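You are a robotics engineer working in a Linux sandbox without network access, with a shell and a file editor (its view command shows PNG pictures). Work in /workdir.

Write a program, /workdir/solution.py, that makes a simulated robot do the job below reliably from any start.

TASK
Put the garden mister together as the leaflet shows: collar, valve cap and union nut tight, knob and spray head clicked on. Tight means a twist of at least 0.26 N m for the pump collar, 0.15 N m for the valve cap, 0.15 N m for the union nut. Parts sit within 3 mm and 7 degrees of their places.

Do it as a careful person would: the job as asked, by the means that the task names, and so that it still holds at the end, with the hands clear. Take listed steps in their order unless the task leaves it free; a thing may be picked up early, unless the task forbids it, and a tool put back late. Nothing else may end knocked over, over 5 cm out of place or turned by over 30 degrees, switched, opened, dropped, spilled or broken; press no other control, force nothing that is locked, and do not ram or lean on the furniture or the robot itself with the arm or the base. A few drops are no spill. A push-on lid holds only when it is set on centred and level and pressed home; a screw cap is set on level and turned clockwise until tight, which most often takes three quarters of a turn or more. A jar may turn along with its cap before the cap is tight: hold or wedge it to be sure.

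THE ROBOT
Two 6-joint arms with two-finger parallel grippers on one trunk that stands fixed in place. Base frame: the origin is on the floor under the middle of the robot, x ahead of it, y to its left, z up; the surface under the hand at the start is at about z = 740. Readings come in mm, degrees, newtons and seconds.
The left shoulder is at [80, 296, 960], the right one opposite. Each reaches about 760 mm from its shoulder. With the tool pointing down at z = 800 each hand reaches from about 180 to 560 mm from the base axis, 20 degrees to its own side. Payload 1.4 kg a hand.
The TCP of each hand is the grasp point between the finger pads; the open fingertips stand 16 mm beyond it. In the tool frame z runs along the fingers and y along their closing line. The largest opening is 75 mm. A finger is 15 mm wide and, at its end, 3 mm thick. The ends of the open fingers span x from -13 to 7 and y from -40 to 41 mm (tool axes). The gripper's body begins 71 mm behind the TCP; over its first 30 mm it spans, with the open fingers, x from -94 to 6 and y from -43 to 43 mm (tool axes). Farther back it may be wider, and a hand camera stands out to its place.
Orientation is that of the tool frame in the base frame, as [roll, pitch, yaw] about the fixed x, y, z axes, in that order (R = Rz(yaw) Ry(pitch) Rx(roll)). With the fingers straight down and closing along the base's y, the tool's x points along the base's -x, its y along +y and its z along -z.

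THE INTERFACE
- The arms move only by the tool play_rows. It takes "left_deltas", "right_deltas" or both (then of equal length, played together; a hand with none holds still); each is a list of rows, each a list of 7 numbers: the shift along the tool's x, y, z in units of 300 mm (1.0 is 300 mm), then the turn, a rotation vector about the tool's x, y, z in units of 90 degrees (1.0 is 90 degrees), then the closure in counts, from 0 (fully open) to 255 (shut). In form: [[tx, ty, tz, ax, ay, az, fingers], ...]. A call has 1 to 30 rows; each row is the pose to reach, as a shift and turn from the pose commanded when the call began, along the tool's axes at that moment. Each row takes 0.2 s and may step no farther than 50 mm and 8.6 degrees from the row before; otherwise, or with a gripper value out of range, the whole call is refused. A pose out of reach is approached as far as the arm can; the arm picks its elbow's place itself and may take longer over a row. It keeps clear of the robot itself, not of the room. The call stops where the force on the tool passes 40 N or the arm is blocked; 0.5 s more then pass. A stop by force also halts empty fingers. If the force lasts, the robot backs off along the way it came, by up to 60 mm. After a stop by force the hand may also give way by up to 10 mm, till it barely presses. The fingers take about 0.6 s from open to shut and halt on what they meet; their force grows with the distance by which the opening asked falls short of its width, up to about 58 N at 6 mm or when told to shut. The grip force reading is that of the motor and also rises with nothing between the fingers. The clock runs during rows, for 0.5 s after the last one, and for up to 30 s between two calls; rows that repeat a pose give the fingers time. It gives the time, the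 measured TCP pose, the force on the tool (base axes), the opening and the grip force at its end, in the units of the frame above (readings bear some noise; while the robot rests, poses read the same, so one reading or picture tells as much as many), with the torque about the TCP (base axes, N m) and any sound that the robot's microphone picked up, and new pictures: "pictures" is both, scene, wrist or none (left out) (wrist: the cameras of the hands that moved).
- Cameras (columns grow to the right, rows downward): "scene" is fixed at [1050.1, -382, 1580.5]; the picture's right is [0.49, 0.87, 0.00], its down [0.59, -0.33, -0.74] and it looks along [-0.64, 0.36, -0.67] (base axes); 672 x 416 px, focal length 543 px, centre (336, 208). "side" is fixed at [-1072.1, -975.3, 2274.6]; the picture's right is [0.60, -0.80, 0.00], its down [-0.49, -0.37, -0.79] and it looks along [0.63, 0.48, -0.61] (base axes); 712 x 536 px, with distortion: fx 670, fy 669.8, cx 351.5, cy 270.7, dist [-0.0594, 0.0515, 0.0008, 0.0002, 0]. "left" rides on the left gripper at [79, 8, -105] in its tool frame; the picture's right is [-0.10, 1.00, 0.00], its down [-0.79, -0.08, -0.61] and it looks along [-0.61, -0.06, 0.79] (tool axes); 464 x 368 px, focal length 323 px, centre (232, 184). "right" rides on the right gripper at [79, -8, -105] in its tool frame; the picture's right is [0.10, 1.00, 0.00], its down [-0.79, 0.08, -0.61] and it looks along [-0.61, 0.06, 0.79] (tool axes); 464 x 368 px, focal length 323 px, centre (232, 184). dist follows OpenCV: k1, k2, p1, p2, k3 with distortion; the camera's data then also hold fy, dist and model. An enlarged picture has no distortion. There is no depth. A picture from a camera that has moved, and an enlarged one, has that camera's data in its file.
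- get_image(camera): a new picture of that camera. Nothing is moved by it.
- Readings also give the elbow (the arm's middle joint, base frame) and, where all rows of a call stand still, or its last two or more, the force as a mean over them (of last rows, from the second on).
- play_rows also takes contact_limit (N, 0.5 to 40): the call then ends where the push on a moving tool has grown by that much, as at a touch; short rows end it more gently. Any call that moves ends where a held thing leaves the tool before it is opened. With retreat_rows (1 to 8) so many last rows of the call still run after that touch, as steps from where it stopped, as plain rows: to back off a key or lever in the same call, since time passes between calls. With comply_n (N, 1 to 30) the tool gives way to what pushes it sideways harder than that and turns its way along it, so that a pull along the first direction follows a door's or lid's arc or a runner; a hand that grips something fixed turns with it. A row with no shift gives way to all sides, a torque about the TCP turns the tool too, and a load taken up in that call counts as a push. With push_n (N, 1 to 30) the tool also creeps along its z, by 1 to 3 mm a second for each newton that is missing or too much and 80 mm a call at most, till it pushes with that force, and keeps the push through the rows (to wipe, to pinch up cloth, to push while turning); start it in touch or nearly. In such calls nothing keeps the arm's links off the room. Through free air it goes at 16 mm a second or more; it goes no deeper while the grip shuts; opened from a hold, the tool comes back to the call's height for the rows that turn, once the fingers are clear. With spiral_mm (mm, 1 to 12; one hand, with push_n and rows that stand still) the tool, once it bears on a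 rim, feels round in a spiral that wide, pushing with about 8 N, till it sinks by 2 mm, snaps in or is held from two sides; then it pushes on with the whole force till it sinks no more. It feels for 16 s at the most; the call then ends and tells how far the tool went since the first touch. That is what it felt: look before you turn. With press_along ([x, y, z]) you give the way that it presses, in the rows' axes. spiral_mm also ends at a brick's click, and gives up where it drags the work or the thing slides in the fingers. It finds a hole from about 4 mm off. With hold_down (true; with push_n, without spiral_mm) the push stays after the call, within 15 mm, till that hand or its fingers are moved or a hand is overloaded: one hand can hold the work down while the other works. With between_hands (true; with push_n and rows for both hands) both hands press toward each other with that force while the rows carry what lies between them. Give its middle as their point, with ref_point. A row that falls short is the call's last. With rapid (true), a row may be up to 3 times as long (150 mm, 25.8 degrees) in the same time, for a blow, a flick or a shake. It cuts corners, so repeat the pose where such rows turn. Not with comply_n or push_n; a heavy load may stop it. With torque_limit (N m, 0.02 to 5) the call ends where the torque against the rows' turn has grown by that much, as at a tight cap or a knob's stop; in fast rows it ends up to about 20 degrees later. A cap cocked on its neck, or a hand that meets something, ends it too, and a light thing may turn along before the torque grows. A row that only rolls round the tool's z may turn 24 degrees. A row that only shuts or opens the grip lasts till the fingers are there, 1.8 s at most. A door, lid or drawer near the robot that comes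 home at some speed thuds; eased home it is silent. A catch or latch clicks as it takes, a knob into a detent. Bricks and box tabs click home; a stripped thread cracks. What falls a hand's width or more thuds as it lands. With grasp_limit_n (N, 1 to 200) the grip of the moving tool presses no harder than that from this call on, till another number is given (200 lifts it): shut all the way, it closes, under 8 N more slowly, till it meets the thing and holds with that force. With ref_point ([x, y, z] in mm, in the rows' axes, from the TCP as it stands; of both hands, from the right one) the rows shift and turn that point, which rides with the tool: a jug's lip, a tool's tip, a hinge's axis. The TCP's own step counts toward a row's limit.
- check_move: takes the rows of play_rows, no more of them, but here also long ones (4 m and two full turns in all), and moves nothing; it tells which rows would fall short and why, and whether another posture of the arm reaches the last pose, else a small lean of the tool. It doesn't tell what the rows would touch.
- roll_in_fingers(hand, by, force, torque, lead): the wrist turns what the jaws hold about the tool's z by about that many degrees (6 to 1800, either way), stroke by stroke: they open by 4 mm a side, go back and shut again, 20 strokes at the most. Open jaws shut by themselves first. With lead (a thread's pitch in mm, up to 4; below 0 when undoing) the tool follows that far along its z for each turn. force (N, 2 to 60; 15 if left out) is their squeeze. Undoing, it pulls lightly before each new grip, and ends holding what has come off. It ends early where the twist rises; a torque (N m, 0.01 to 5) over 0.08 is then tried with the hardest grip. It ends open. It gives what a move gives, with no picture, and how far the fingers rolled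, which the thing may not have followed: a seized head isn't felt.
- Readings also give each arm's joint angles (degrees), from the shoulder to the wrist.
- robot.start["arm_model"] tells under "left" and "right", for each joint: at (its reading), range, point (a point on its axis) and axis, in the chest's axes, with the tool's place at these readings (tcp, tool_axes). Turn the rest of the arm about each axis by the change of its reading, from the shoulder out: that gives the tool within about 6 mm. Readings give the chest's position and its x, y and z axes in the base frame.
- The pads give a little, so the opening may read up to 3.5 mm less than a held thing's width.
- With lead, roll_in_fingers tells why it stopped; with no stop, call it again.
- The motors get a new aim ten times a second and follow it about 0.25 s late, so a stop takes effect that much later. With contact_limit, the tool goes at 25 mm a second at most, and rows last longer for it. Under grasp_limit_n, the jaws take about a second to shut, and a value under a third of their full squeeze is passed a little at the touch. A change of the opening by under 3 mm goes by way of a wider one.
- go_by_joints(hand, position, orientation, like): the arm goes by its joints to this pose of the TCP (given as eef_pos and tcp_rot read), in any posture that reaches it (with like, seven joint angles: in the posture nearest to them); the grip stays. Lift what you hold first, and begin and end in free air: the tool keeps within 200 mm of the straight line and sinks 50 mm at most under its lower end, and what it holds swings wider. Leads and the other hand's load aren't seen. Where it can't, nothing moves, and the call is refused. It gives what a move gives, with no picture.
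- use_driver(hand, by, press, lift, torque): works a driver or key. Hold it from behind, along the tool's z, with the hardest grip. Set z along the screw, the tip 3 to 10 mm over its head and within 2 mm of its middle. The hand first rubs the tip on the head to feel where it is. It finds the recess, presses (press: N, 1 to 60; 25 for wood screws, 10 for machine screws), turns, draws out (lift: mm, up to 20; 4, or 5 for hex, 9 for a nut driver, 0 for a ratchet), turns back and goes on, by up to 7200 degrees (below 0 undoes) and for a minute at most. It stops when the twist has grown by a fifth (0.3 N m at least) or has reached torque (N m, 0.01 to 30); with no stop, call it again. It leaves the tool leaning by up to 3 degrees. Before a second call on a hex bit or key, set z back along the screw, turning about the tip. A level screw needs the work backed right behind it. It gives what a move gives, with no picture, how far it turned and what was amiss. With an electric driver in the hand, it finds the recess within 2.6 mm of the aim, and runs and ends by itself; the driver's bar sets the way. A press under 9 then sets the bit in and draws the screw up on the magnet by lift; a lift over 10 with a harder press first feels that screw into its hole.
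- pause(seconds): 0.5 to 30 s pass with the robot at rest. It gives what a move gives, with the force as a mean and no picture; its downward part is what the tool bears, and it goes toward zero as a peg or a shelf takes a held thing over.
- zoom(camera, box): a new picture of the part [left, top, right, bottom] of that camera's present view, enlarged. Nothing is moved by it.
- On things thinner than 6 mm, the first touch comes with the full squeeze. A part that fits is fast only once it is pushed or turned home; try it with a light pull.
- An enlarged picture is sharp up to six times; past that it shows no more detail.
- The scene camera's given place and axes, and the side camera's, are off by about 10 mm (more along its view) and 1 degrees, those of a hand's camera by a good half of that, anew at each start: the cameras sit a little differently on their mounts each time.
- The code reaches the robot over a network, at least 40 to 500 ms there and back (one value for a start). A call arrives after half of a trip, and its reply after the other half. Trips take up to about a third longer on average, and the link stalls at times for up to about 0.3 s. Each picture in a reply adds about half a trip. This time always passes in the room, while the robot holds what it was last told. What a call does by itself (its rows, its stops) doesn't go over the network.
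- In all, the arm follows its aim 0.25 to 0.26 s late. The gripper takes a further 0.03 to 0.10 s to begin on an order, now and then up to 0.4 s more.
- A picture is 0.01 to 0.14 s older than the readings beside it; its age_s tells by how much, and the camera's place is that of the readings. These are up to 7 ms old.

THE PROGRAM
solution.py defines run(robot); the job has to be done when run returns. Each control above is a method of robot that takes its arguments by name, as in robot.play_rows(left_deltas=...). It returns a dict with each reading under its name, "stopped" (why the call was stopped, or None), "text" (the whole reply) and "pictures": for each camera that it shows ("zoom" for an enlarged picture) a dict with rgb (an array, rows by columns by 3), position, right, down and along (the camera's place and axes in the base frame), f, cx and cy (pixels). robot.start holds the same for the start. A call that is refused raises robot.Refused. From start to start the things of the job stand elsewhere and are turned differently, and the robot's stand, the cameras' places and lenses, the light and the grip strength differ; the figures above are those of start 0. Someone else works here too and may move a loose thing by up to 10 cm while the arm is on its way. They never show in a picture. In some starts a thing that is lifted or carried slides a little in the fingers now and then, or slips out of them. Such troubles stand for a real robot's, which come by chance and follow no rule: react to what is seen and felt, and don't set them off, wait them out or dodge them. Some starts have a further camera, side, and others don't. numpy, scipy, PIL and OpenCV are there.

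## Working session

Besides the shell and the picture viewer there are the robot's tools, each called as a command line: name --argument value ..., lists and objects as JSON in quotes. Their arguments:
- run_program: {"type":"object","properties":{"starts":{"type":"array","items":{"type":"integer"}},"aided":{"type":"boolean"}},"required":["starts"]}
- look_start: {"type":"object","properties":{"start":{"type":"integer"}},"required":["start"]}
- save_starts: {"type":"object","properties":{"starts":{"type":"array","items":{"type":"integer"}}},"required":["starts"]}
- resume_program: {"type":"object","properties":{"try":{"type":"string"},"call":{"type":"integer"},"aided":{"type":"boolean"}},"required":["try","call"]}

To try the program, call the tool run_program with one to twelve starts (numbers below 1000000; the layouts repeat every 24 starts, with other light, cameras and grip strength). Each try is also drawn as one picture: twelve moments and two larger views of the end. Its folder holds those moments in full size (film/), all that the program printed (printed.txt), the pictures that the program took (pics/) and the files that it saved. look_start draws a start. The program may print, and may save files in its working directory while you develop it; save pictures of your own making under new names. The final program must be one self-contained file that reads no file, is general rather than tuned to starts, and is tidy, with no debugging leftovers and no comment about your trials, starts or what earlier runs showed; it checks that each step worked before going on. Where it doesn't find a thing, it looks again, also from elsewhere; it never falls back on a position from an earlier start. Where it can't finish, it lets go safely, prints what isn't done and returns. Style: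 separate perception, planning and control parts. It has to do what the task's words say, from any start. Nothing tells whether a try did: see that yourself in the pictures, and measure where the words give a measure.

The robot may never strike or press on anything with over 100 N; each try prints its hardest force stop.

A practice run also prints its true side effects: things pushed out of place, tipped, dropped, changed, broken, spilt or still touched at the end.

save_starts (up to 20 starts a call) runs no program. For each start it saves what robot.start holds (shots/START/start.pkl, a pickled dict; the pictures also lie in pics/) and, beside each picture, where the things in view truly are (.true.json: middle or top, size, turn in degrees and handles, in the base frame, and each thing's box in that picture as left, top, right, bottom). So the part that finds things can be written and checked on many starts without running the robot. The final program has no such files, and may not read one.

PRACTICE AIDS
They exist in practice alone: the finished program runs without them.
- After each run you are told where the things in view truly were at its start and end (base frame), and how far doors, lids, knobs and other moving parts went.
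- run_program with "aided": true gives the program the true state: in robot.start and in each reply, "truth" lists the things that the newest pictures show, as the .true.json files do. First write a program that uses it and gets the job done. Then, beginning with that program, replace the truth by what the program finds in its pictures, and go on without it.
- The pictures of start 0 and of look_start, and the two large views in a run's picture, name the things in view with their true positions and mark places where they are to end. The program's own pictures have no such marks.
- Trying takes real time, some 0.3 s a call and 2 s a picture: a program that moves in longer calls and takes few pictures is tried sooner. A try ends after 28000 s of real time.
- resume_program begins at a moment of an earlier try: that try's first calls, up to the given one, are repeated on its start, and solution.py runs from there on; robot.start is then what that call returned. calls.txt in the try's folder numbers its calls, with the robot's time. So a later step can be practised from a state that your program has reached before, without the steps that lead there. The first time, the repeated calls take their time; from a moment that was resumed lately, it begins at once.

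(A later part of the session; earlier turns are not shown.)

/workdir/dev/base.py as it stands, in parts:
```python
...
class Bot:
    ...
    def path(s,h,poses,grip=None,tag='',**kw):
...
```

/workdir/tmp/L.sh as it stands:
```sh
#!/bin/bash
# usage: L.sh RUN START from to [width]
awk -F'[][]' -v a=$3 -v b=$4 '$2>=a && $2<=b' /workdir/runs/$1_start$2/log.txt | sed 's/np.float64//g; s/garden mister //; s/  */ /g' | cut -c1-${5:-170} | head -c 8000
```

run_program --starts '[48,52,54,56,57,58,60,63,66,70]' --aided false

```text
start 48: the program ran to its end; ended at 1963 s after 1037 calls; force stops 0; side effects: none; picture: runs/046_start48/film.png
truly, at the start (base frame, mm): garden mister tank middle [437.0, 165.0, 811.0], turned 14.0 degrees; neck seal middle [398.0, 380.0, 748.0], turned -152.0 degrees; pump barrel middle [611.0, 451.0, 794.0], turned -40.0 degrees; pump plunger middle [537.0, 342.0, 811.0], turned -30.0 degrees; guide bush middle [649.0, 89.0, 752.0], turned -76.0 degrees; valve pin middle [339.0, -218.0, 763.0], turned -21.0 degrees; valve spring middle [337.0, -287.0, 754.0], turned -162.0 degrees; dip tube middle [575.0, -157.0, 802.0], turned -88.0 degrees; riser pipe middle [519.0, -6.0, 777.0], turned -99.0 degrees; pump collar middle [368.0, 455.0, 759.0], turned -85.0 degrees; pump knob middle [404.0, 289.0, 759.0], turned -97.0 degrees; valve cap middle [364.0, 27.0, 751.0], turned -81.0 degrees; union nut middle [506.0, -314.0, 757.0], turned 148.0 degrees; spray head middle [460.0, -218.0, 759.0], turned 119.0 degrees; parts tray middle [477.0, 408.0, 746.0], turned -85.0 degrees; parts tray middle [478.0, -231.0, 757.0], turned -88.0 degrees
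truly, at the end (base frame, mm): garden mister tank middle [440.0, 170.0, 811.0], turned 14.0 degrees; neck seal middle [465.0, 177.0, 882.0], turned 147.0 degrees; pump barrel middle [465.0, 177.0, 845.0], turned -77.0 degrees; pump plunger middle [465.0, 177.0, 866.0], turned -55.0 degrees; guide bush middle [465.0, 177.0, 899.0], turned -96.0 degrees; valve pin middle [531.0, 193.0, 875.0], turned 20.0 degrees; valve spring middle [531.0, 193.0, 873.0], turned 119.0 degrees; dip tube middle [399.0, 160.0, 824.0], turned -52.0 degrees; riser pipe middle [399.0, 160.0, 914.0], turned -86.0 degrees; pump collar middle [465.0, 176.0, 886.0], turned 31.0 degrees; pump knob middle [465.0, 177.0, 933.0], turned -137.0 degrees; valve cap middle [531.0, 193.0, 876.0], turned 128.0 degrees; union nut middle [399.0, 159.0, 878.0], turned 10.0 degrees; spray head middle [402.0, 148.0, 952.0], turned 17.0 degrees; parts tray middle [477.0, 408.0, 746.0], turned -85.0 degrees; parts tray middle [478.0, -231.0, 757.0], turned -88.0 degrees
Trouble: the valve spring is not where it was.
Trouble: there is no free way for the arm.
The mister is put together.

start 52: the program ran to its end; ended at 1897 s after 1067 calls; force stops 0; side effects: none; picture: runs/046_start52/film.png
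truly, at the start (base frame, mm): garden mister tank middle [460.0, 42.0, 811.0], turned 52.0 degrees; neck seal middle [434.0, 319.0, 748.0], turned 69.0 degrees; pump barrel middle [601.0, 433.0, 794.0], turned -12.0 degrees; pump plunger middle [531.0, 361.0, 811.0], turned -141.0 degrees; guide bush middle [276.0, 100.0, 752.0], turned -140.0 degrees; valve pin middle [381.0, -208.0, 763.0], turned -129.0 degrees; valve spring middle [311.0, 173.0, 750.0], turned 40.0 degrees; dip tube middle [535.0, -220.0, 802.0], turned -90.0 degrees; riser pipe middle [466.0, -316.0, 781.0], turned 9.0 degrees; pump collar middle [343.0, 417.0, 759.0], turned -80.0 degrees; pump knob middle [390.0, 533.0, 755.0], turned -63.0 degrees; valve cap middle [469.0, -484.0, 751.0], turned -74.0 degrees; union nut middle [505.0, -382.0, 757.0], turned -124.0 degrees; spray head middle [516.0, -132.0, 755.0], turned -125.0 degrees; parts tray middle [435.0, -290.0, 757.0], turned -90.0 degrees; parts tray middle [466.0, 384.0, 746.0], turned -91.0 degrees
truly, at the end (base frame, mm): garden mister tank middle [457.0, 46.0, 811.0], turned 55.0 degrees; neck seal middle [471.0, 67.0, 882.0], turned 68.0 degrees; pump barrel middle [472.0, 67.0, 845.0], turned -67.0 degrees; pump plunger middle [472.0, 67.0, 866.0], turned 178.0 degrees; guide bush middle [471.0, 67.0, 899.0], turned -118.0 degrees; valve pin middle [511.0, 123.0, 875.0], turned -90.0 degrees; valve spring middle [511.0, 123.0, 873.0], turned 93.0 degrees; dip tube middle [432.0, 12.0, 824.0], turned -64.0 degrees; riser pipe middle [432.0, 11.0, 914.0], turned 54.0 degrees; pump collar middle [472.0, 67.0, 886.0], turned 68.0 degrees; pump knob middle [472.0, 67.0, 933.0], turned -172.0 degrees; valve cap middle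 [511.0, 123.0, 876.0], turned 146.0 degrees; union nut middle [433.0, 12.0, 878.0], turned 86.0 degrees; spray head middle [443.0, 4.0, 952.0], turned 55.0 degrees; parts tray middle [466.0, 384.0, 746.0], turned -91.0 degrees; parts tray middle [435.0, -290.0, 757.0], turned -90.0 degrees
The mister is put together.

start 54: the program ran to its end; ended at 1744 s after 1208 calls; force stops 0; side effects: none; picture: runs/046_start54/film.png
truly, at the start (base frame, mm): garden mister tank middle [568.0, 52.0, 811.0], turned -91.0 degrees; neck seal middle [458.0, 197.0, 744.0], turned -87.0 degrees; pump barrel middle [701.0, 366.0, 794.0], turned -76.0 degrees; pump plunger middle [674.0, -65.0, 808.0], turned -170.0 degrees; guide bush middle [444.0, 342.0, 756.0], turned -72.0 degrees; valve pin middle [582.0, -349.0, 763.0], turned 21.0 degrees; valve spring middle [405.0, -256.0, 750.0], turned 108.0 degrees; dip tube middle [685.0, -170.0, 802.0], turned -90.0 degrees; riser pipe middle [433.0, -354.0, 781.0], turned 1.0 degrees; pump collar middle [498.0, 509.0, 759.0], turned 46.0 degrees; pump knob middle [510.0, 317.0, 759.0], turned 49.0 degrees; valve cap middle [446.0, -272.0, 755.0], turned 2.0 degrees; union nut middle [480.0, -349.0, 757.0], turned 131.0 degrees; spray head middle [446.0, -172.0, 759.0], turned -134.0 degrees; parts tray middle [573.0, 414.0, 746.0], turned -93.0 degrees
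truly, at the end (base frame, mm): garden mister tank middle [563.0, 53.0, 811.0], turned -95.0 degrees; neck seal middle [561.0, 27.0, 882.0], turned -112.0 degrees; pump barrel middle [560.0, 27.0, 845.0], turned -93.0 degrees; pump plunger middle [561.0, 27.0, 866.0], turned -160.0 degrees; guide bush middle [560.0, 27.0, 899.0], turned -125.0 degrees; valve pin middle [555.0, -41.0, 875.0], turned 47.0 degrees; valve spring middle [555.0, -41.0, 873.0], turned 175.0 degrees; dip tube middle [567.0, 95.0, 824.0], turned -69.0 degrees; riser pipe middle [566.0, 96.0, 914.0], turned 7.0 degrees; pump collar middle [561.0, 27.0, 886.0], turned 159.0 degrees; pump knob middle [561.0, 27.0, 933.0], turned 54.0 degrees; valve cap middle [555.0, -40.0, 876.0], turned -178.0 degrees; union nut middle [567.0, 95.0, 878.0], turned 36.0 degrees; spray head middle [554.0, 97.0, 952.0], turned -97.0 degrees; parts tray middle [573.0, 414.0, 746.0], turned -93.0 degrees
Trouble: the left arm was stopped on its way.
The mister is put together.

start 56: the program ran to its end; ended at 1648 s after 1051 calls; force stops 0; side effects: none; picture: runs/046_start56/film.png
truly, at the start (base frame, mm): garden mister tank middle [509.0, -25.0, 811.0], turned -89.0 degrees; neck seal middle [400.0, 279.0, 748.0], turned -31.0 degrees; pump barrel middle [557.0, 331.0, 794.0], turned 144.0 degrees; pump plunger middle [568.0, 227.0, 811.0], turned -37.0 degrees; guide bush middle [626.0, 429.0, 752.0], turned 169.0 degrees; valve pin middle [457.0, -447.0, 763.0], turned -64.0 degrees; valve spring middle [274.0, 31.0, 750.0], turned 141.0 degrees; dip tube middle [525.0, -309.0, 802.0], turned -85.0 degrees; riser pipe middle [357.0, 16.0, 777.0], turned 151.0 degrees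; pump collar middle [310.0, 304.0, 759.0], turned -168.0 degrees; pump knob middle [405.0, 368.0, 759.0], turned -102.0 degrees; valve cap middle [297.0, -326.0, 755.0], turned -92.0 degrees; union nut middle [407.0, -10.0, 753.0], turned -150.0 degrees; spray head middle [292.0, -69.0, 755.0], turned 101.0 degrees; parts tray middle [431.0, -388.0, 757.0], turned -85.0 degrees; parts tray middle [422.0, 281.0, 746.0], turned -91.0 degrees
truly, at the end (base frame, mm): garden mister tank middle [495.0, -27.0, 811.0], turned -93.0 degrees; pump barrel middle [493.0, -52.0, 845.0], turned 129.0 degrees; pump plunger middle [493.0, -52.0, 866.0], turned -68.0 degrees; guide bush middle [493.0, -52.0, 899.0], turned 134.0 degrees; valve pin middle [490.0, -121.0, 875.0], turned -22.0 degrees; valve spring middle [490.0, -120.0, 873.0], turned 59.0 degrees; dip tube middle [497.0, 16.0, 824.0], turned -61.0 degrees; riser pipe middle [497.0, 16.0, 914.0], turned 160.0 degrees; pump collar middle [494.0, -53.0, 886.0], turned -11.0 degrees; pump knob middle [493.0, -52.0, 933.0], turned -102.0 degrees; valve cap middle [489.0, -120.0, 876.0], turned 26.0 degrees; union nut middle [498.0, 15.0, 878.0], turned -35.0 degrees; spray head middle [485.0, 17.0, 952.0], turned -96.0 degrees; parts tray middle [431.0, -388.0, 757.0], turned -85.0 degrees; parts tray middle [422.0, 281.0, 746.0], turned -91.0 degrees
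Trouble: the guide bush is not where it was.
The mister is put together.

start 57: the program ran to its end; ended at 1628 s after 1105 calls; force stops 0; side effects: none; picture: runs/046_start57/film.png
truly, at the start (base frame, mm): garden mister tank middle [528.0, 47.0, 811.0], turned -83.0 degrees; neck seal middle [348.0, 323.0, 748.0], turned -76.0 degrees; pump barrel middle [546.0, 236.0, 790.0], turned 126.0 degrees; pump plunger middle [399.0, 191.0, 808.0], turned -32.0 degrees; guide bush middle [372.0, 112.0, 752.0], turned -130.0 degrees; valve pin middle [302.0, -278.0, 759.0], turned -62.0 degrees; valve spring middle [313.0, 191.0, 750.0], turned -11.0 degrees; dip tube middle [591.0, -199.0, 802.0], turned -91.0 degrees; riser pipe middle [545.0, -326.0, 781.0], turned 139.0 degrees; pump collar middle [389.0, 454.0, 759.0], turned 78.0 degrees; pump knob middle [532.0, 564.0, 755.0], turned 102.0 degrees; valve cap middle [445.0, -158.0, 755.0], turned -73.0 degrees; union nut middle [379.0, -78.0, 753.0], turned -62.0 degrees; spray head middle [348.0, -326.0, 759.0], turned -176.0 degrees; parts tray middle [463.0, 417.0, 746.0], turned -91.0 degrees; parts tray middle [490.0, -267.0, 757.0], turned -91.0 degrees
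truly, at the end (base frame, mm): garden mister tank middle [512.0, 48.0, 811.0], turned -93.0 degrees; neck seal middle [511.0, 22.0, 882.0], turned -111.0 degrees; pump barrel middle [511.0, 22.0, 845.0], turned 119.0 degrees; pump plunger middle [511.0, 22.0, 866.0], turned -63.0 degrees; guide bush middle [511.0, 22.0, 899.0], turned -122.0 degrees; valve pin middle [508.0, -46.0, 875.0], turned -121.0 degrees; valve spring middle [508.0, -47.0, 873.0], turned -101.0 degrees; dip tube middle [514.0, 90.0, 824.0], turned -61.0 degrees; riser pipe middle [514.0, 90.0, 914.0], turned 175.0 degrees; pump collar middle [511.0, 22.0, 886.0], turned -172.0 degrees; pump knob middle [511.0, 22.0, 933.0], turned -6.0 degrees; valve cap middle [508.0, -46.0, 876.0], turned 37.0 degrees; union nut middle [514.0, 90.0, 878.0], turned 118.0 degrees; spray head middle [502.0, 91.0, 952.0], turned -94.0 degrees; parts tray middle [463.0, 417.0, 746.0], turned -91.0 degrees; parts tray middle [490.0, -267.0, 757.0], turned -91.0 degrees
Trouble: the neck seal is not where it was.
The mister is put together.

start 58: the program ran to its end; ended at 1755 s after 1084 calls; force stops 0; side effects: none; picture: runs/046_start58/film.png
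truly, at the start (base frame, mm): garden mister tank middle [479.0, 29.0, 811.0], turned 155.0 degrees; neck seal middle [531.0, 433.0, 748.0], turned -101.0 degrees; pump barrel middle [628.0, 397.0, 794.0], turned -81.0 degrees; pump plunger middle [658.0, 76.0, 808.0], turned -132.0 degrees; guide bush middle [554.0, 363.0, 756.0], turned -75.0 degrees; valve pin middle [514.0, -130.0, 759.0], turned -147.0 degrees; valve spring middle [373.0, -138.0, 750.0], turned -29.0 degrees; dip tube middle [615.0, -229.0, 802.0], turned -88.0 degrees; riser pipe middle [456.0, -117.0, 777.0], turned 57.0 degrees; pump collar middle [491.0, 276.0, 759.0], turned 77.0 degrees; pump knob middle [785.0, 340.0, 755.0], turned 69.0 degrees; valve cap middle [663.0, -321.0, 755.0], turned 76.0 degrees; union nut middle [373.0, -220.0, 757.0], turned 35.0 degrees; spray head middle [554.0, -225.0, 759.0], turned -7.0 degrees; parts tray middle [518.0, -303.0, 757.0], turned -88.0 degrees; parts tray middle [523.0, 365.0, 746.0], turned -92.0 degrees
truly, at the end (base frame, mm): garden mister tank middle [472.0, 23.0, 811.0], turned 143.0 degrees; pump barrel middle [451.0, 39.0, 845.0], turned -133.0 degrees; pump plunger middle [451.0, 39.0, 866.0], turned -158.0 degrees; guide bush middle [451.0, 38.0, 899.0], turned -155.0 degrees; valve spring middle [398.0, 79.0, 873.0], turned 16.0 degrees; dip tube middle [506.0, -2.0, 824.0], turned -82.0 degrees; riser pipe middle [506.0, -2.0, 914.0], turned 41.0 degrees; pump collar middle [452.0, 39.0, 886.0], turned -111.0 degrees; pump knob middle [451.0, 39.0, 933.0], turned 33.0 degrees; valve cap middle [397.0, 79.0, 876.0], turned -109.0 degrees; union nut middle [506.0, -2.0, 878.0], turned -126.0 degrees; spray head middle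 [513.0, 8.0, 952.0], turned 143.0 degrees; parts tray middle [523.0, 365.0, 746.0], turned -92.0 degrees; parts tray middle [518.0, -303.0, 757.0], turned -88.0 degrees
Trouble: the union nut is not where it was.
The mister is put together.

start 60: the program ran to its end; ended at 2266 s after 1591 calls; force stops 0; side effects: mister head on the floor; picture: runs/046_start60/film.png
truly, at the start (base frame, mm): garden mister tank middle [595.0, -7.0, 811.0], turned -61.0 degrees; neck seal middle [507.0, 401.0, 748.0], turned 43.0 degrees; pump barrel middle [824.0, 226.0, 790.0], turned -65.0 degrees; pump plunger middle [394.0, 29.0, 808.0], turned 16.0 degrees; guide bush middle [431.0, -103.0, 752.0], turned 11.0 degrees; valve pin middle [392.0, -392.0, 763.0], turned -89.0 degrees; valve spring middle [662.0, -359.0, 754.0], turned -147.0 degrees; dip tube middle [622.0, -249.0, 802.0], turned -87.0 degrees; riser pipe middle [637.0, -288.0, 781.0], turned 139.0 degrees; pump collar middle [417.0, 249.0, 759.0], turned 111.0 degrees; pump knob middle [403.0, 97.0, 755.0], turned -67.0 degrees; valve cap middle [510.0, -420.0, 755.0], turned 15.0 degrees; union nut middle [522.0, -231.0, 757.0], turned -107.0 degrees; spray head middle [496.0, -523.0, 755.0], turned 16.0 degrees; parts tray middle [527.0, 326.0, 746.0], turned -88.0 degrees; parts tray middle [526.0, -323.0, 757.0], turned -87.0 degrees
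truly, at the end (base frame, mm): garden mister tank middle [561.0, -32.0, 811.0], turned -48.0 degrees; neck seal middle [578.0, -51.0, 882.0], turned 19.0 degrees; pump barrel middle [577.0, -51.0, 845.0], turned -141.0 degrees; pump plunger middle [577.0, -51.0, 866.0], turned 0.0 degrees; guide bush middle [578.0, -51.0, 899.0], turned 20.0 degrees; valve pin middle [624.0, -101.0, 875.0], turned -66.0 degrees; valve spring middle [624.0, -102.0, 873.0], turned -106.0 degrees; dip tube middle [532.0, -1.0, 825.0], turned -42.0 degrees; riser pipe middle [699.0, 194.0, 747.0], turned 138.0 degrees; pump collar middle [578.0, -51.0, 886.0], turned -88.0 degrees; pump knob middle [577.0, -51.0, 933.0], turned -87.0 degrees; valve cap middle [624.0, -101.0, 876.0], turned -106.0 degrees; union nut middle [532.0, -1.0, 878.0], turned 143.0 degrees; spray head middle [695.0, -714.0, 14.0], turned -144.0 degrees; parts tray middle [526.0, -323.0, 757.0], turned -87.0 degrees; parts tray middle [527.0, 326.0, 746.0], turned -88.0 degrees
Trouble: the right arm was stopped.
Trouble: the union nut and the tank do not show as expected.
Trouble: the union nut and the tank do not show as expected.
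Trouble: the union nut and the tank do not show as expected.
The mister is put together.

start 63: the program ran to its end; ended at 1685 s after 1134 calls; force stops 0; side effects: none; picture: runs/046_start63/film.png
truly, at the start (base frame, mm): garden mister tank middle [485.0, 2.0, 811.0], turned 139.0 degrees; neck seal middle [282.0, -110.0, 744.0], turned -105.0 degrees; pump barrel middle [448.0, 308.0, 794.0], turned 124.0 degrees; pump plunger middle [504.0, 416.0, 811.0], turned 4.0 degrees; guide bush middle [270.0, 40.0, 752.0], turned 51.0 degrees; valve pin middle [436.0, -430.0, 763.0], turned -91.0 degrees; valve spring middle [421.0, -232.0, 754.0], turned -124.0 degrees; dip tube middle [535.0, -270.0, 802.0], turned -90.0 degrees; riser pipe middle [527.0, -186.0, 777.0], turned 34.0 degrees; pump collar middle [338.0, 303.0, 759.0], turned 90.0 degrees; pump knob middle [338.0, 407.0, 759.0], turned -136.0 degrees; valve cap middle [446.0, -498.0, 751.0], turned -147.0 degrees; union nut middle [356.0, -531.0, 753.0], turned -156.0 degrees; spray head middle [249.0, -287.0, 749.0], turned -129.0 degrees; parts tray middle [435.0, -340.0, 757.0], turned -90.0 degrees; parts tray middle [426.0, 308.0, 746.0], turned -94.0 degrees
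truly, at the end (base frame, mm): garden mister tank middle [482.0, 3.0, 811.0], turned 129.0 degrees; neck seal middle [466.0, 23.0, 882.0], turned -70.0 degrees; pump barrel middle [466.0, 23.0, 845.0], turned 78.0 degrees; pump plunger middle [465.0, 23.0, 866.0], turned -53.0 degrees; guide bush middle [466.0, 23.0, 899.0], turned 69.0 degrees; valve pin middle [423.0, 76.0, 875.0], turned -38.0 degrees; valve spring middle [423.0, 76.0, 873.0], turned -120.0 degrees; dip tube middle [509.0, -30.0, 824.0], turned -86.0 degrees; riser pipe middle [509.0, -30.0, 914.0], turned 37.0 degrees; pump collar middle [466.0, 23.0, 886.0], turned -99.0 degrees; pump knob middle [465.0, 23.0, 933.0], turned 124.0 degrees; valve cap middle [423.0, 76.0, 876.0], turned 133.0 degrees; union nut middle [509.0, -30.0, 878.0], turned 63.0 degrees; spray head middle [519.0, -22.0, 952.0], turned 130.0 degrees; parts tray middle [435.0, -340.0, 757.0], turned -90.0 degrees; parts tray middle [426.0, 308.0, 746.0], turned -94.0 degrees
The mister is put together.

start 66: the program ran to its end; ended at 1781 s after 984 calls; force stops 0; side effects: none; picture: runs/046_start66/film.png
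truly, at the start (base frame, mm): garden mister tank middle [420.0, 60.0, 811.0], turned 169.0 degrees; neck seal middle [616.0, 288.0, 748.0], turned -111.0 degrees; pump barrel middle [603.0, 121.0, 790.0], turned -95.0 degrees; pump plunger middle [605.0, -95.0, 808.0], turned 57.0 degrees; guide bush middle [539.0, 309.0, 756.0], turned 130.0 degrees; valve pin middle [486.0, -435.0, 763.0], turned 116.0 degrees; valve spring middle [313.0, -137.0, 750.0], turned -144.0 degrees; dip tube middle [594.0, -286.0, 802.0], turned -93.0 degrees; riser pipe middle [480.0, -85.0, 777.0], turned 173.0 degrees; pump collar middle [364.0, 340.0, 759.0], turned 83.0 degrees; pump knob middle [633.0, 1.0, 755.0], turned 6.0 degrees; valve cap middle [356.0, -106.0, 751.0], turned -160.0 degrees; union nut middle [509.0, -390.0, 757.0], turned 53.0 degrees; spray head middle [358.0, -369.0, 759.0], turned 20.0 degrees; parts tray middle [481.0, 305.0, 746.0], turned -94.0 degrees; parts tray middle [491.0, -350.0, 757.0], turned -93.0 degrees
truly, at the end (base frame, mm): garden mister tank middle [421.0, 56.0, 811.0], turned 147.0 degrees; neck seal middle [399.0, 70.0, 882.0], turned -174.0 degrees; pump barrel middle [399.0, 70.0, 845.0], turned -135.0 degrees; pump plunger middle [399.0, 70.0, 866.0], turned 69.0 degrees; guide bush middle [399.0, 69.0, 899.0], turned 86.0 degrees; valve pin middle [343.0, 107.0, 875.0], turned 167.0 degrees; valve spring middle [343.0, 108.0, 873.0], turned -104.0 degrees; dip tube middle [456.0, 33.0, 824.0], turned -68.0 degrees; riser pipe middle [456.0, 33.0, 914.0], turned 146.0 degrees; pump collar middle [400.0, 70.0, 886.0], turned -178.0 degrees; pump knob middle [399.0, 70.0, 933.0], turned 28.0 degrees; valve cap middle [343.0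, 107.0, 876.0], turned -7.0 degrees; union nut middle [457.0, 33.0, 878.0], turned -132.0 degrees; spray head middle [463.0, 43.0, 952.0], turned 146.0 degrees; parts tray middle [491.0, -350.0, 757.0], turned -93.0 degrees; parts tray middle [481.0, 305.0, 746.0], turned -94.0 degrees
Trouble: the pump barrel is not where it was.
The mister is put together.

start 70: the program ran to its end; ended at 3501 s after 2119 calls; force stops 0; side effects: none; picture: runs/046_start70/film.png
truly, at the start (base frame, mm): garden mister tank middle [414.0, -89.0, 811.0], turned -9.0 degrees; neck seal middle [336.0, 52.0, 744.0], turned -21.0 degrees; pump barrel middle [750.0, 158.0, 790.0], turned -84.0 degrees; pump plunger middle [524.0, 355.0, 811.0], turned -56.0 degrees; guide bush middle [637.0, 181.0, 752.0], turned -176.0 degrees; valve pin middle [305.0, -319.0, 763.0], turned 21.0 degrees; valve spring middle [545.0, -570.0, 750.0], turned 87.0 degrees; dip tube middle [535.0, -320.0, 802.0], turned -90.0 degrees; riser pipe middle [412.0, -587.0, 777.0], turned -111.0 degrees; pump collar middle [301.0, 244.0, 759.0], turned 94.0 degrees; pump knob middle [350.0, 363.0, 759.0], turned 135.0 degrees; valve cap middle [498.0, -246.0, 751.0], turned 32.0 degrees; union nut middle [303.0, -500.0, 757.0], turned 9.0 degrees; spray head middle [595.0, -337.0, 759.0], turned -165.0 degrees; parts tray middle [435.0, -390.0, 757.0], turned -90.0 degrees; parts tray middle [416.0, 257.0, 746.0], turned -90.0 degrees
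truly, at the end (base frame, mm): garden mister tank middle [408.0, -104.0, 811.0], turned -26.0 degrees; neck seal middle [431.0, -115.0, 882.0], turned -55.0 degrees; pump barrel middle [430.0, -115.0, 845.0], turned -170.0 degrees; pump plunger middle [430.0, -115.0, 866.0], turned -103.0 degrees; guide bush middle [430.0, -115.0, 899.0], turned 134.0 degrees; valve pin middle [492.0, -144.0, 875.0], turned 112.0 degrees; valve spring middle [492.0, -144.0, 873.0], turned 159.0 degrees; dip tube middle [370.0, -85.0, 824.0], turned -64.0 degrees; riser pipe middle [370.0, -85.0, 914.0], turned -44.0 degrees; pump collar middle [431.0, -115.0, 886.0], turned -172.0 degrees; pump knob middle [350.0, 363.0, 759.0], turned 135.0 degrees; valve cap middle [492.0, -145.0, 876.0], turned 124.0 degrees; union nut middle [370.0, -85.0, 878.0], turned -62.0 degrees; spray head middle [424.0, -222.0, 945.0], turned -3.0 degrees; parts tray middle [416.0, 257.0, 746.0], turned -90.0 degrees; parts tray middle [563.0, -220.0, 850.0], turned 69.0 degrees
Trouble: the right arm was stopped on its way.
Trouble: the right arm was stopped.
Trouble: the spray head is nowhere to be seen.
Trouble: the spray head is nowhere to be seen.
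Trouble: the spray head is nowhere to be seen.
Trouble: the spray head is nowhere to be seen.
Trouble: the spray head is nowhere to be seen.
Trouble: the spray head is nowhere to be seen.
Trouble: the spray head is nowhere to be seen.
Trouble: the spray head is nowhere to be seen.
Trouble: the spray head is nowhere to be seen.
Giving up: the spray head could not be fitted.
Not done: spray head, pump knob.
```

View /workdir/runs/046_start70/film.png

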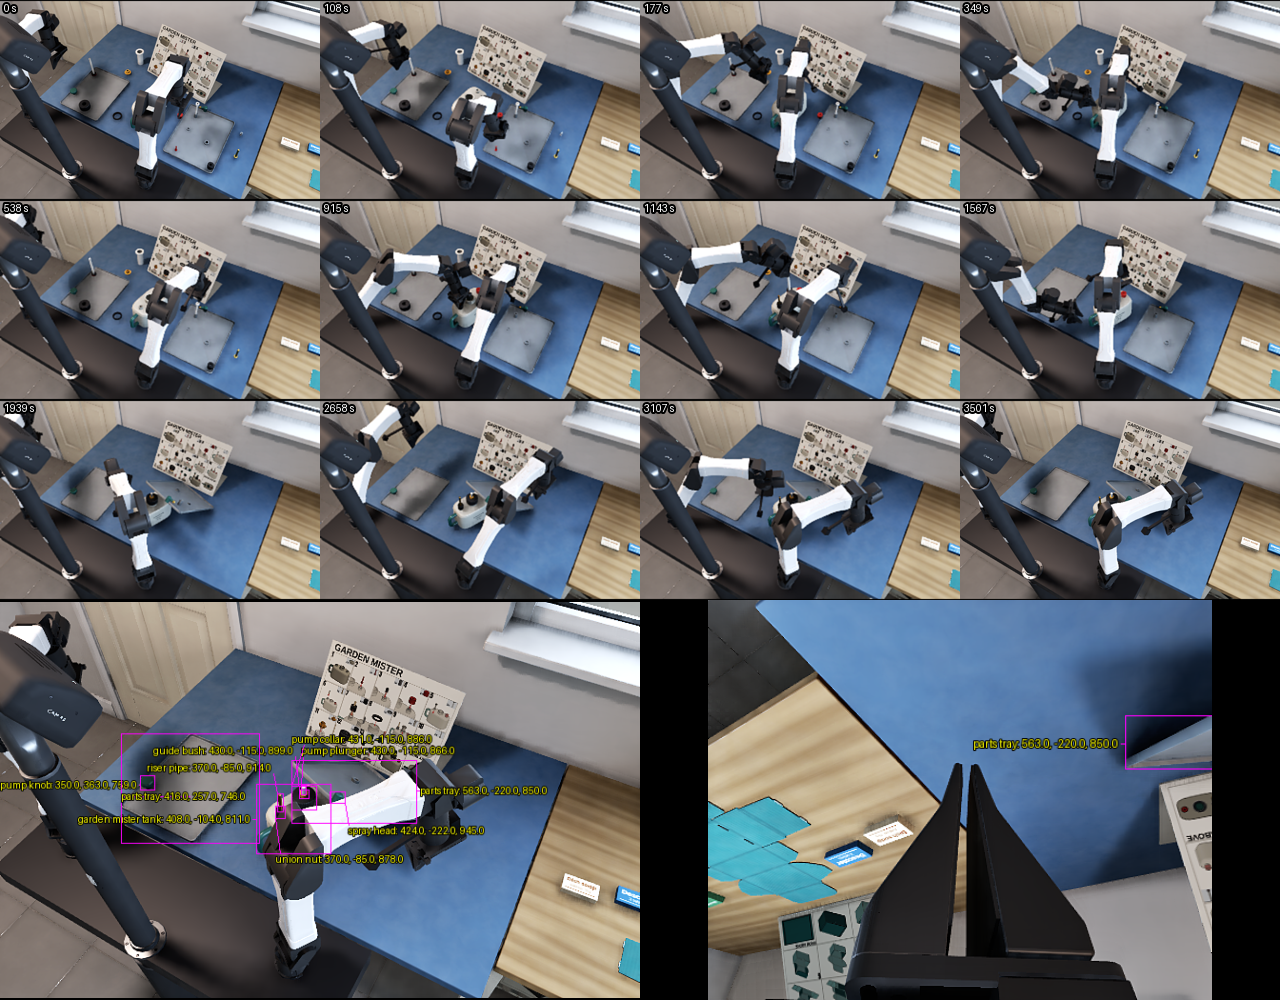

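View /workdir/runs/046_start60/film.png

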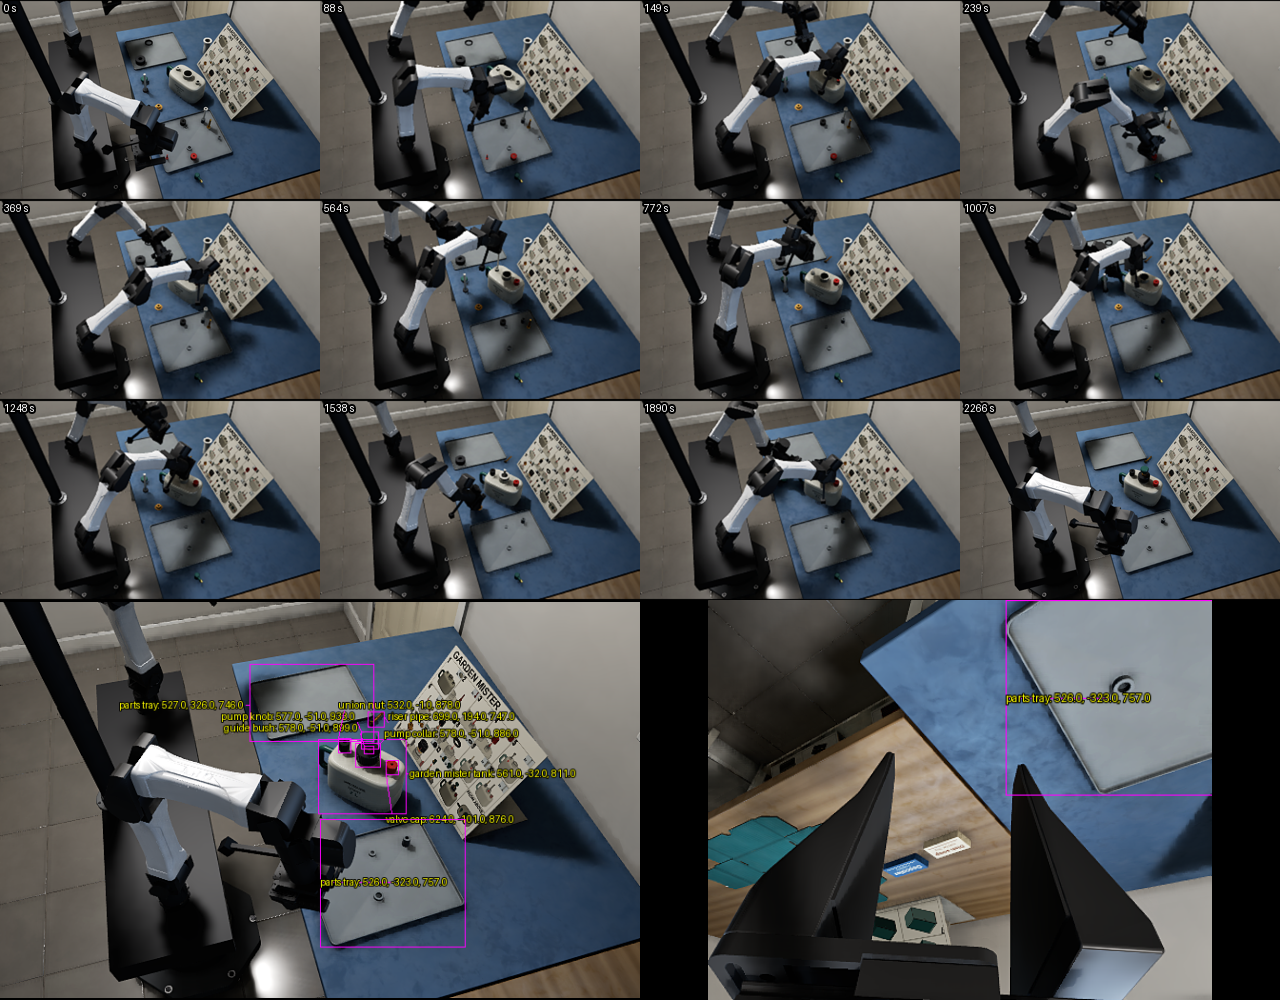

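```bash
cd /workdir; ls runs/046_start70 runs/046_start70/film; head -5 runs/046_start70/calls.txt; grep -v -E "play_rows$|zoom$|get_image$" runs/046_start70/calls.txt | head -20; ls runs/046_start70/pics | wc -l; grep -n "=====" runs/044_start46/log.txt | tail -4 | cut -c1-200; tmp/L.sh 044 46 1035 1100 190
```

```text
runs/046_start70:
calls.txt
film
film.png
pics
printed.txt
solution.py

runs/046_start70/film:
00_0s.png
01_108s.png
02_177s.png
03_349s.png
04_538s.png
05_915s.png
06_1143s.png
07_1567s.png
08_1939s.png
09_2658s.png
10_3107s.png
11_3501s.png
1 2.3 s play_rows
2 2.5 s get_image
3 3.0 s get_image
4 5.4 s play_rows
5 5.7 s get_image
1946
322:[684] ===== guide bush ('left', 35, 0, -1.7, True) at [623.4 182.  751.5] tilt 0 true () 2s
339:[722] ===== pump collar ('right', 45, 0, -2.0, True) at [286.8 245.1 758.7] tilt 0 true () 3s
480:[1035] ===== spray head ('right', 25, 0, -1.1, True) at [ 584.1 -350.7  758.7] tilt 0 true () 1s
495:[1063] ===== spray head ('right', 30, 0, -1.4, True) at [ 553.2 -236.5  755. ] tilt 0 true () 2s
[1035] SEAT pump collar 0.76/0.8 [ 0.1 -0.7 0.4] true () () 
[1035] DONE pump collar 1980s clock 1659.5 tank () 
[1035] checkpoint collar
[1035] ===== spray head ('right', 25, 0, -1.1, True) at [ 584.1 -350.7 758.7] tilt 0 true () 1s
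[1039] inspect right spray head [ 584.1 -350.7 743.9] 0.69/1.0 [ 0.8 -1.3 -0.3]
[1041] inspect right spray head [ 584.8 -351.9 743.6] 0.69/1.0 [-0.3 0.1 0.2]
[1047] grip right 20.7 {'grasp_limit_n': 40} 37.0 [-2.2 0.1 0.5]
[1050] load spray head 0.65/0.8 0.71/0.8 [ 0.6 0.1 -0.8] [-1.8 -1.5 -0. ] w 20.7 true ()
[1051] !! stopped in row 14 (right hand): the held thing left the tool; the commanded pose is now the measured one ['heard: thud']
[1051] TROUBLE the right arm was stopped on its way ()
[1057] inspect left tank [ 410.3 -104.7 740. ] 0.50/0.5 [-1.2 0.7 2. ]
[1060] inspect right spray head [ 553.8 -235.4 742. ] 0.71/1.0 [-2.6 -2.9 1.9]
[1061] inspect right spray head [ 553.8 -235.4 742. ] 0.43/1.0 REJECT
[1061] hint spray head 0.75 [ 553.8 -235.4 756.9] tilt 0 -> ((0.71), array([ 551.2, -238.3, 758.8]), 0)
[1062] inspect right spray head [ 551.8 -239.4 771.7] 0.43/1.0 REJECT
[1063] inspect right spray head [ 551.8 -239.4 771.7] 0.45/0.9 REJECT
[1063] hint spray head 0.71 [ 551.8 -239.4 756.9] tilt 180 -> None
[1063] SEARCH ['spray head'] missing [] 6 calls 7s true ()
[1063] ===== spray head ('right', 30, 0, -1.4, True) at [ 553.2 -236.5 755. ] tilt 0 true () 2s
[1066] inspect right spray head [ 553.2 -236.5 740.1] 0.69/1.0 [-2.1 -1.9 3.2]
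[1068] inspect right spray head [ 551. -238.5 743.3] 0.69/1.0 [-0.4 -1. 0.4]
[1074] grip right 20.7 {'grasp_limit_n': 40} 37.4 [ 0.1 -0.1 4.3]
[1076] load spray head 0.64/0.8 0.70/0.8 [-0.7 0.4 -0. ] [-1.8 -3.8 -0.5] w 20.9 true ()
[1078] WATCH spray head ['right', 'left'] None
[1079] load spray head 0.20/0.9 0.45/0.9 [-0. -0. -0.] [-0. 0. -0.] w 22.1 true ()
[1081] align None right 0.08/0.3 0.42/0.8 MISS left 0.46/0.7 0.53/0.6 [ 3.6 -6.7 2.1 -0.2 0.2 1.7] [ 1.9 -12.9 3. 0.2 -0.3 2.4] [-3.4 -1.6 -1.8 -5.3 13.4 8.3]
[1081] align None right 0.08/0.3 0.40/0.9 MISS left 0.46/0.7 0.54/0.6 [ 3.7 -6.6 2.1 -0.2 0.2 1.9] [ 2. -12.9 3. 0.2 -0.2 2.4] [-3. -2.6 -1.8 -7.1 12.9 14.9]
[1081] align None right 0.08/0.3 0.46/0.9 MISS left 0.46/0.7 0.53/0.6 [ 3.7 -6.6 1.8 -0.2 0.2 1.2] [ 1.8 -12.9 3.1 0.2 -0.3 2.5] [-3.4 -1.3 -1.6 -3.5 13.9 3. ]
[1081] align None right 0.08/0.3 0.28/0.9 MISS left 0.46/0.7 0.40/0.6 [ 2.3 -3.1 -0.3 0.1 0. -0.2] [ 1.7 -12.8 3.2 0.1 -0.2 2.6] [ 1.8 1.4 -1.1 -2.7 4.5 -7.2]
[1081] align None right 0.08/0.3 0.48/0.9 MISS left 0.46/0.7 0.52/0.6 [ 2.6 -5.4 2.9 0. 0.1 0.8] [ 2.8 -13.3 2.6 0.1 -0.2 2.5] [-4. -0.4 -1.9 -1.2 14.7 -3.9]
[1087] align 958.8 right 0.09/0.1 0.27/0.8 MISS left 0.44/0.5 0.56/0.6 [ 3.6 -6.5 2.4 0. 0.3 2.2] [ 3.9 -13.4 2.3 0.1 -0.3 2.7] [-5.3 -0.5 -2.8 -1.3 15. -3.8]
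[1087] align 958.8 right 0.20/0.2 0.35/0.9 MISS left 0.48/0.4 0.61/0.6 [ 6.1 -7.5 1.9 0. 0.3 2.3] [ 6.4 -14.3 1. 0.5 -0.4 2.7] [-5.7 -0.2 -4.4 -1.4 14.7 0.6]
[1092] align 958.8 right 0.11/0.1 0.25/0.9 MISS left 0.44/0.5 0.54/0.7 [ 3.4 -5.8 2.1 0.1 0.4 3. ] [ 4.3 -13.4 2.2 0.2 -0.4 2.6] [-5.5 -0.6 -2.7 -1.5 15.1 -3.8]
[1092] align 958.8 right 0.12/0.2 0.36/0.9 MISS left 0.48/0.4 0.69/0.7 [ 7. -7.2 1.4 0.1 0.4 3. ] [ 6.7 -14.1 0.9 0.5 -0.5 2.6] [-5.9 -0.6 -5.1 -3. 15.2 0.2]
[1096] align 958.8 right 0.09/0.1 0.21/0.9 MISS left 0.46/0.5 0.60/0.6 [ 3.3 -5.3 2.1 0.1 0.4 3.6] [ 4.5 -13.4 2.1 0.2 -0.4 2.5] [-5.5 -0.6 -2.7 -1.4 15.2 -3.7]
[1096] align 958.8 right 0.12/0.1 0.34/0.9 MISS left 0.49/0.5 0.64/0.6 [ 6.2 -6.4 1.6 0.2 0.4 3.7] [ 6.9 -14. 0.9 0.5 -0.4 2.6] [-6.2 -0.5 -4.8 -1.9 15.1 0.7]
[1097] !! stopped in row 2 (right hand): the held thing left the tool; the commanded pose is now the measured one []
[1097] TROUBLE the right arm was stopped ()
```

```bash
cd /workdir; cat > tmp/zs.py <<'E'
import sys,glob,os,json,numpy as np,cv2
d,t0,t1,n=sys.argv[1],float(sys.argv[2]),float(sys.argv[3]),int(sys.argv[4])
calls=[l.split() for l in open(d+'/calls.txt')]; pc=[c for c in calls if c[-1] in('zoom','get_image')]
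fs=sorted([f for f in glob.glob(d+'/pics/*.png') if not os.path.basename(f).startswith('000_')],key=lambda f:int(os.path.basename(f).split('_')[0]))
sel=[(c,f) for c,f in zip(pc,fs) if t0<=float(c[1])<=t1]; print(len(pc),len(fs),len(sel))
sel=[sel[i] for i in np.unique(np.linspace(0,len(sel)-1,n).round().astype(int))]
ims=[]
for c,f in sel:
    im=cv2.resize(cv2.imread(f),(232,184))[::-1,::-1]; im=np.ascontiguousarray((255*(im/255.)**.7).astype(np.uint8)); cv2.putText(im,f'{c[0]} {c[1]}',(2,14),0,.5,(0,0,0),3); cv2.putText(im,f'{c[0]} {c[1]}',(2,14),0,.5,(0,255,255),1); ims.append(im)
while len(ims)%8: ims.append(ims[0]*0)
cv2.imwrite(sys.argv[5],np.vstack([np.hstack(ims[i:i+8]) for i in range(0,len(ims),8)]))
E
python3 tmp/zs.py runs/046_start60 560 900 56 tmp/v.png; python3 tmp/zs.py runs/046_start70 1690 1900 40 tmp/v2.png; grep -n "TRAY_SIZE =\|TRAY_RIM" src/b_parts.py
```

```text
438 438 97
969 969 80
```

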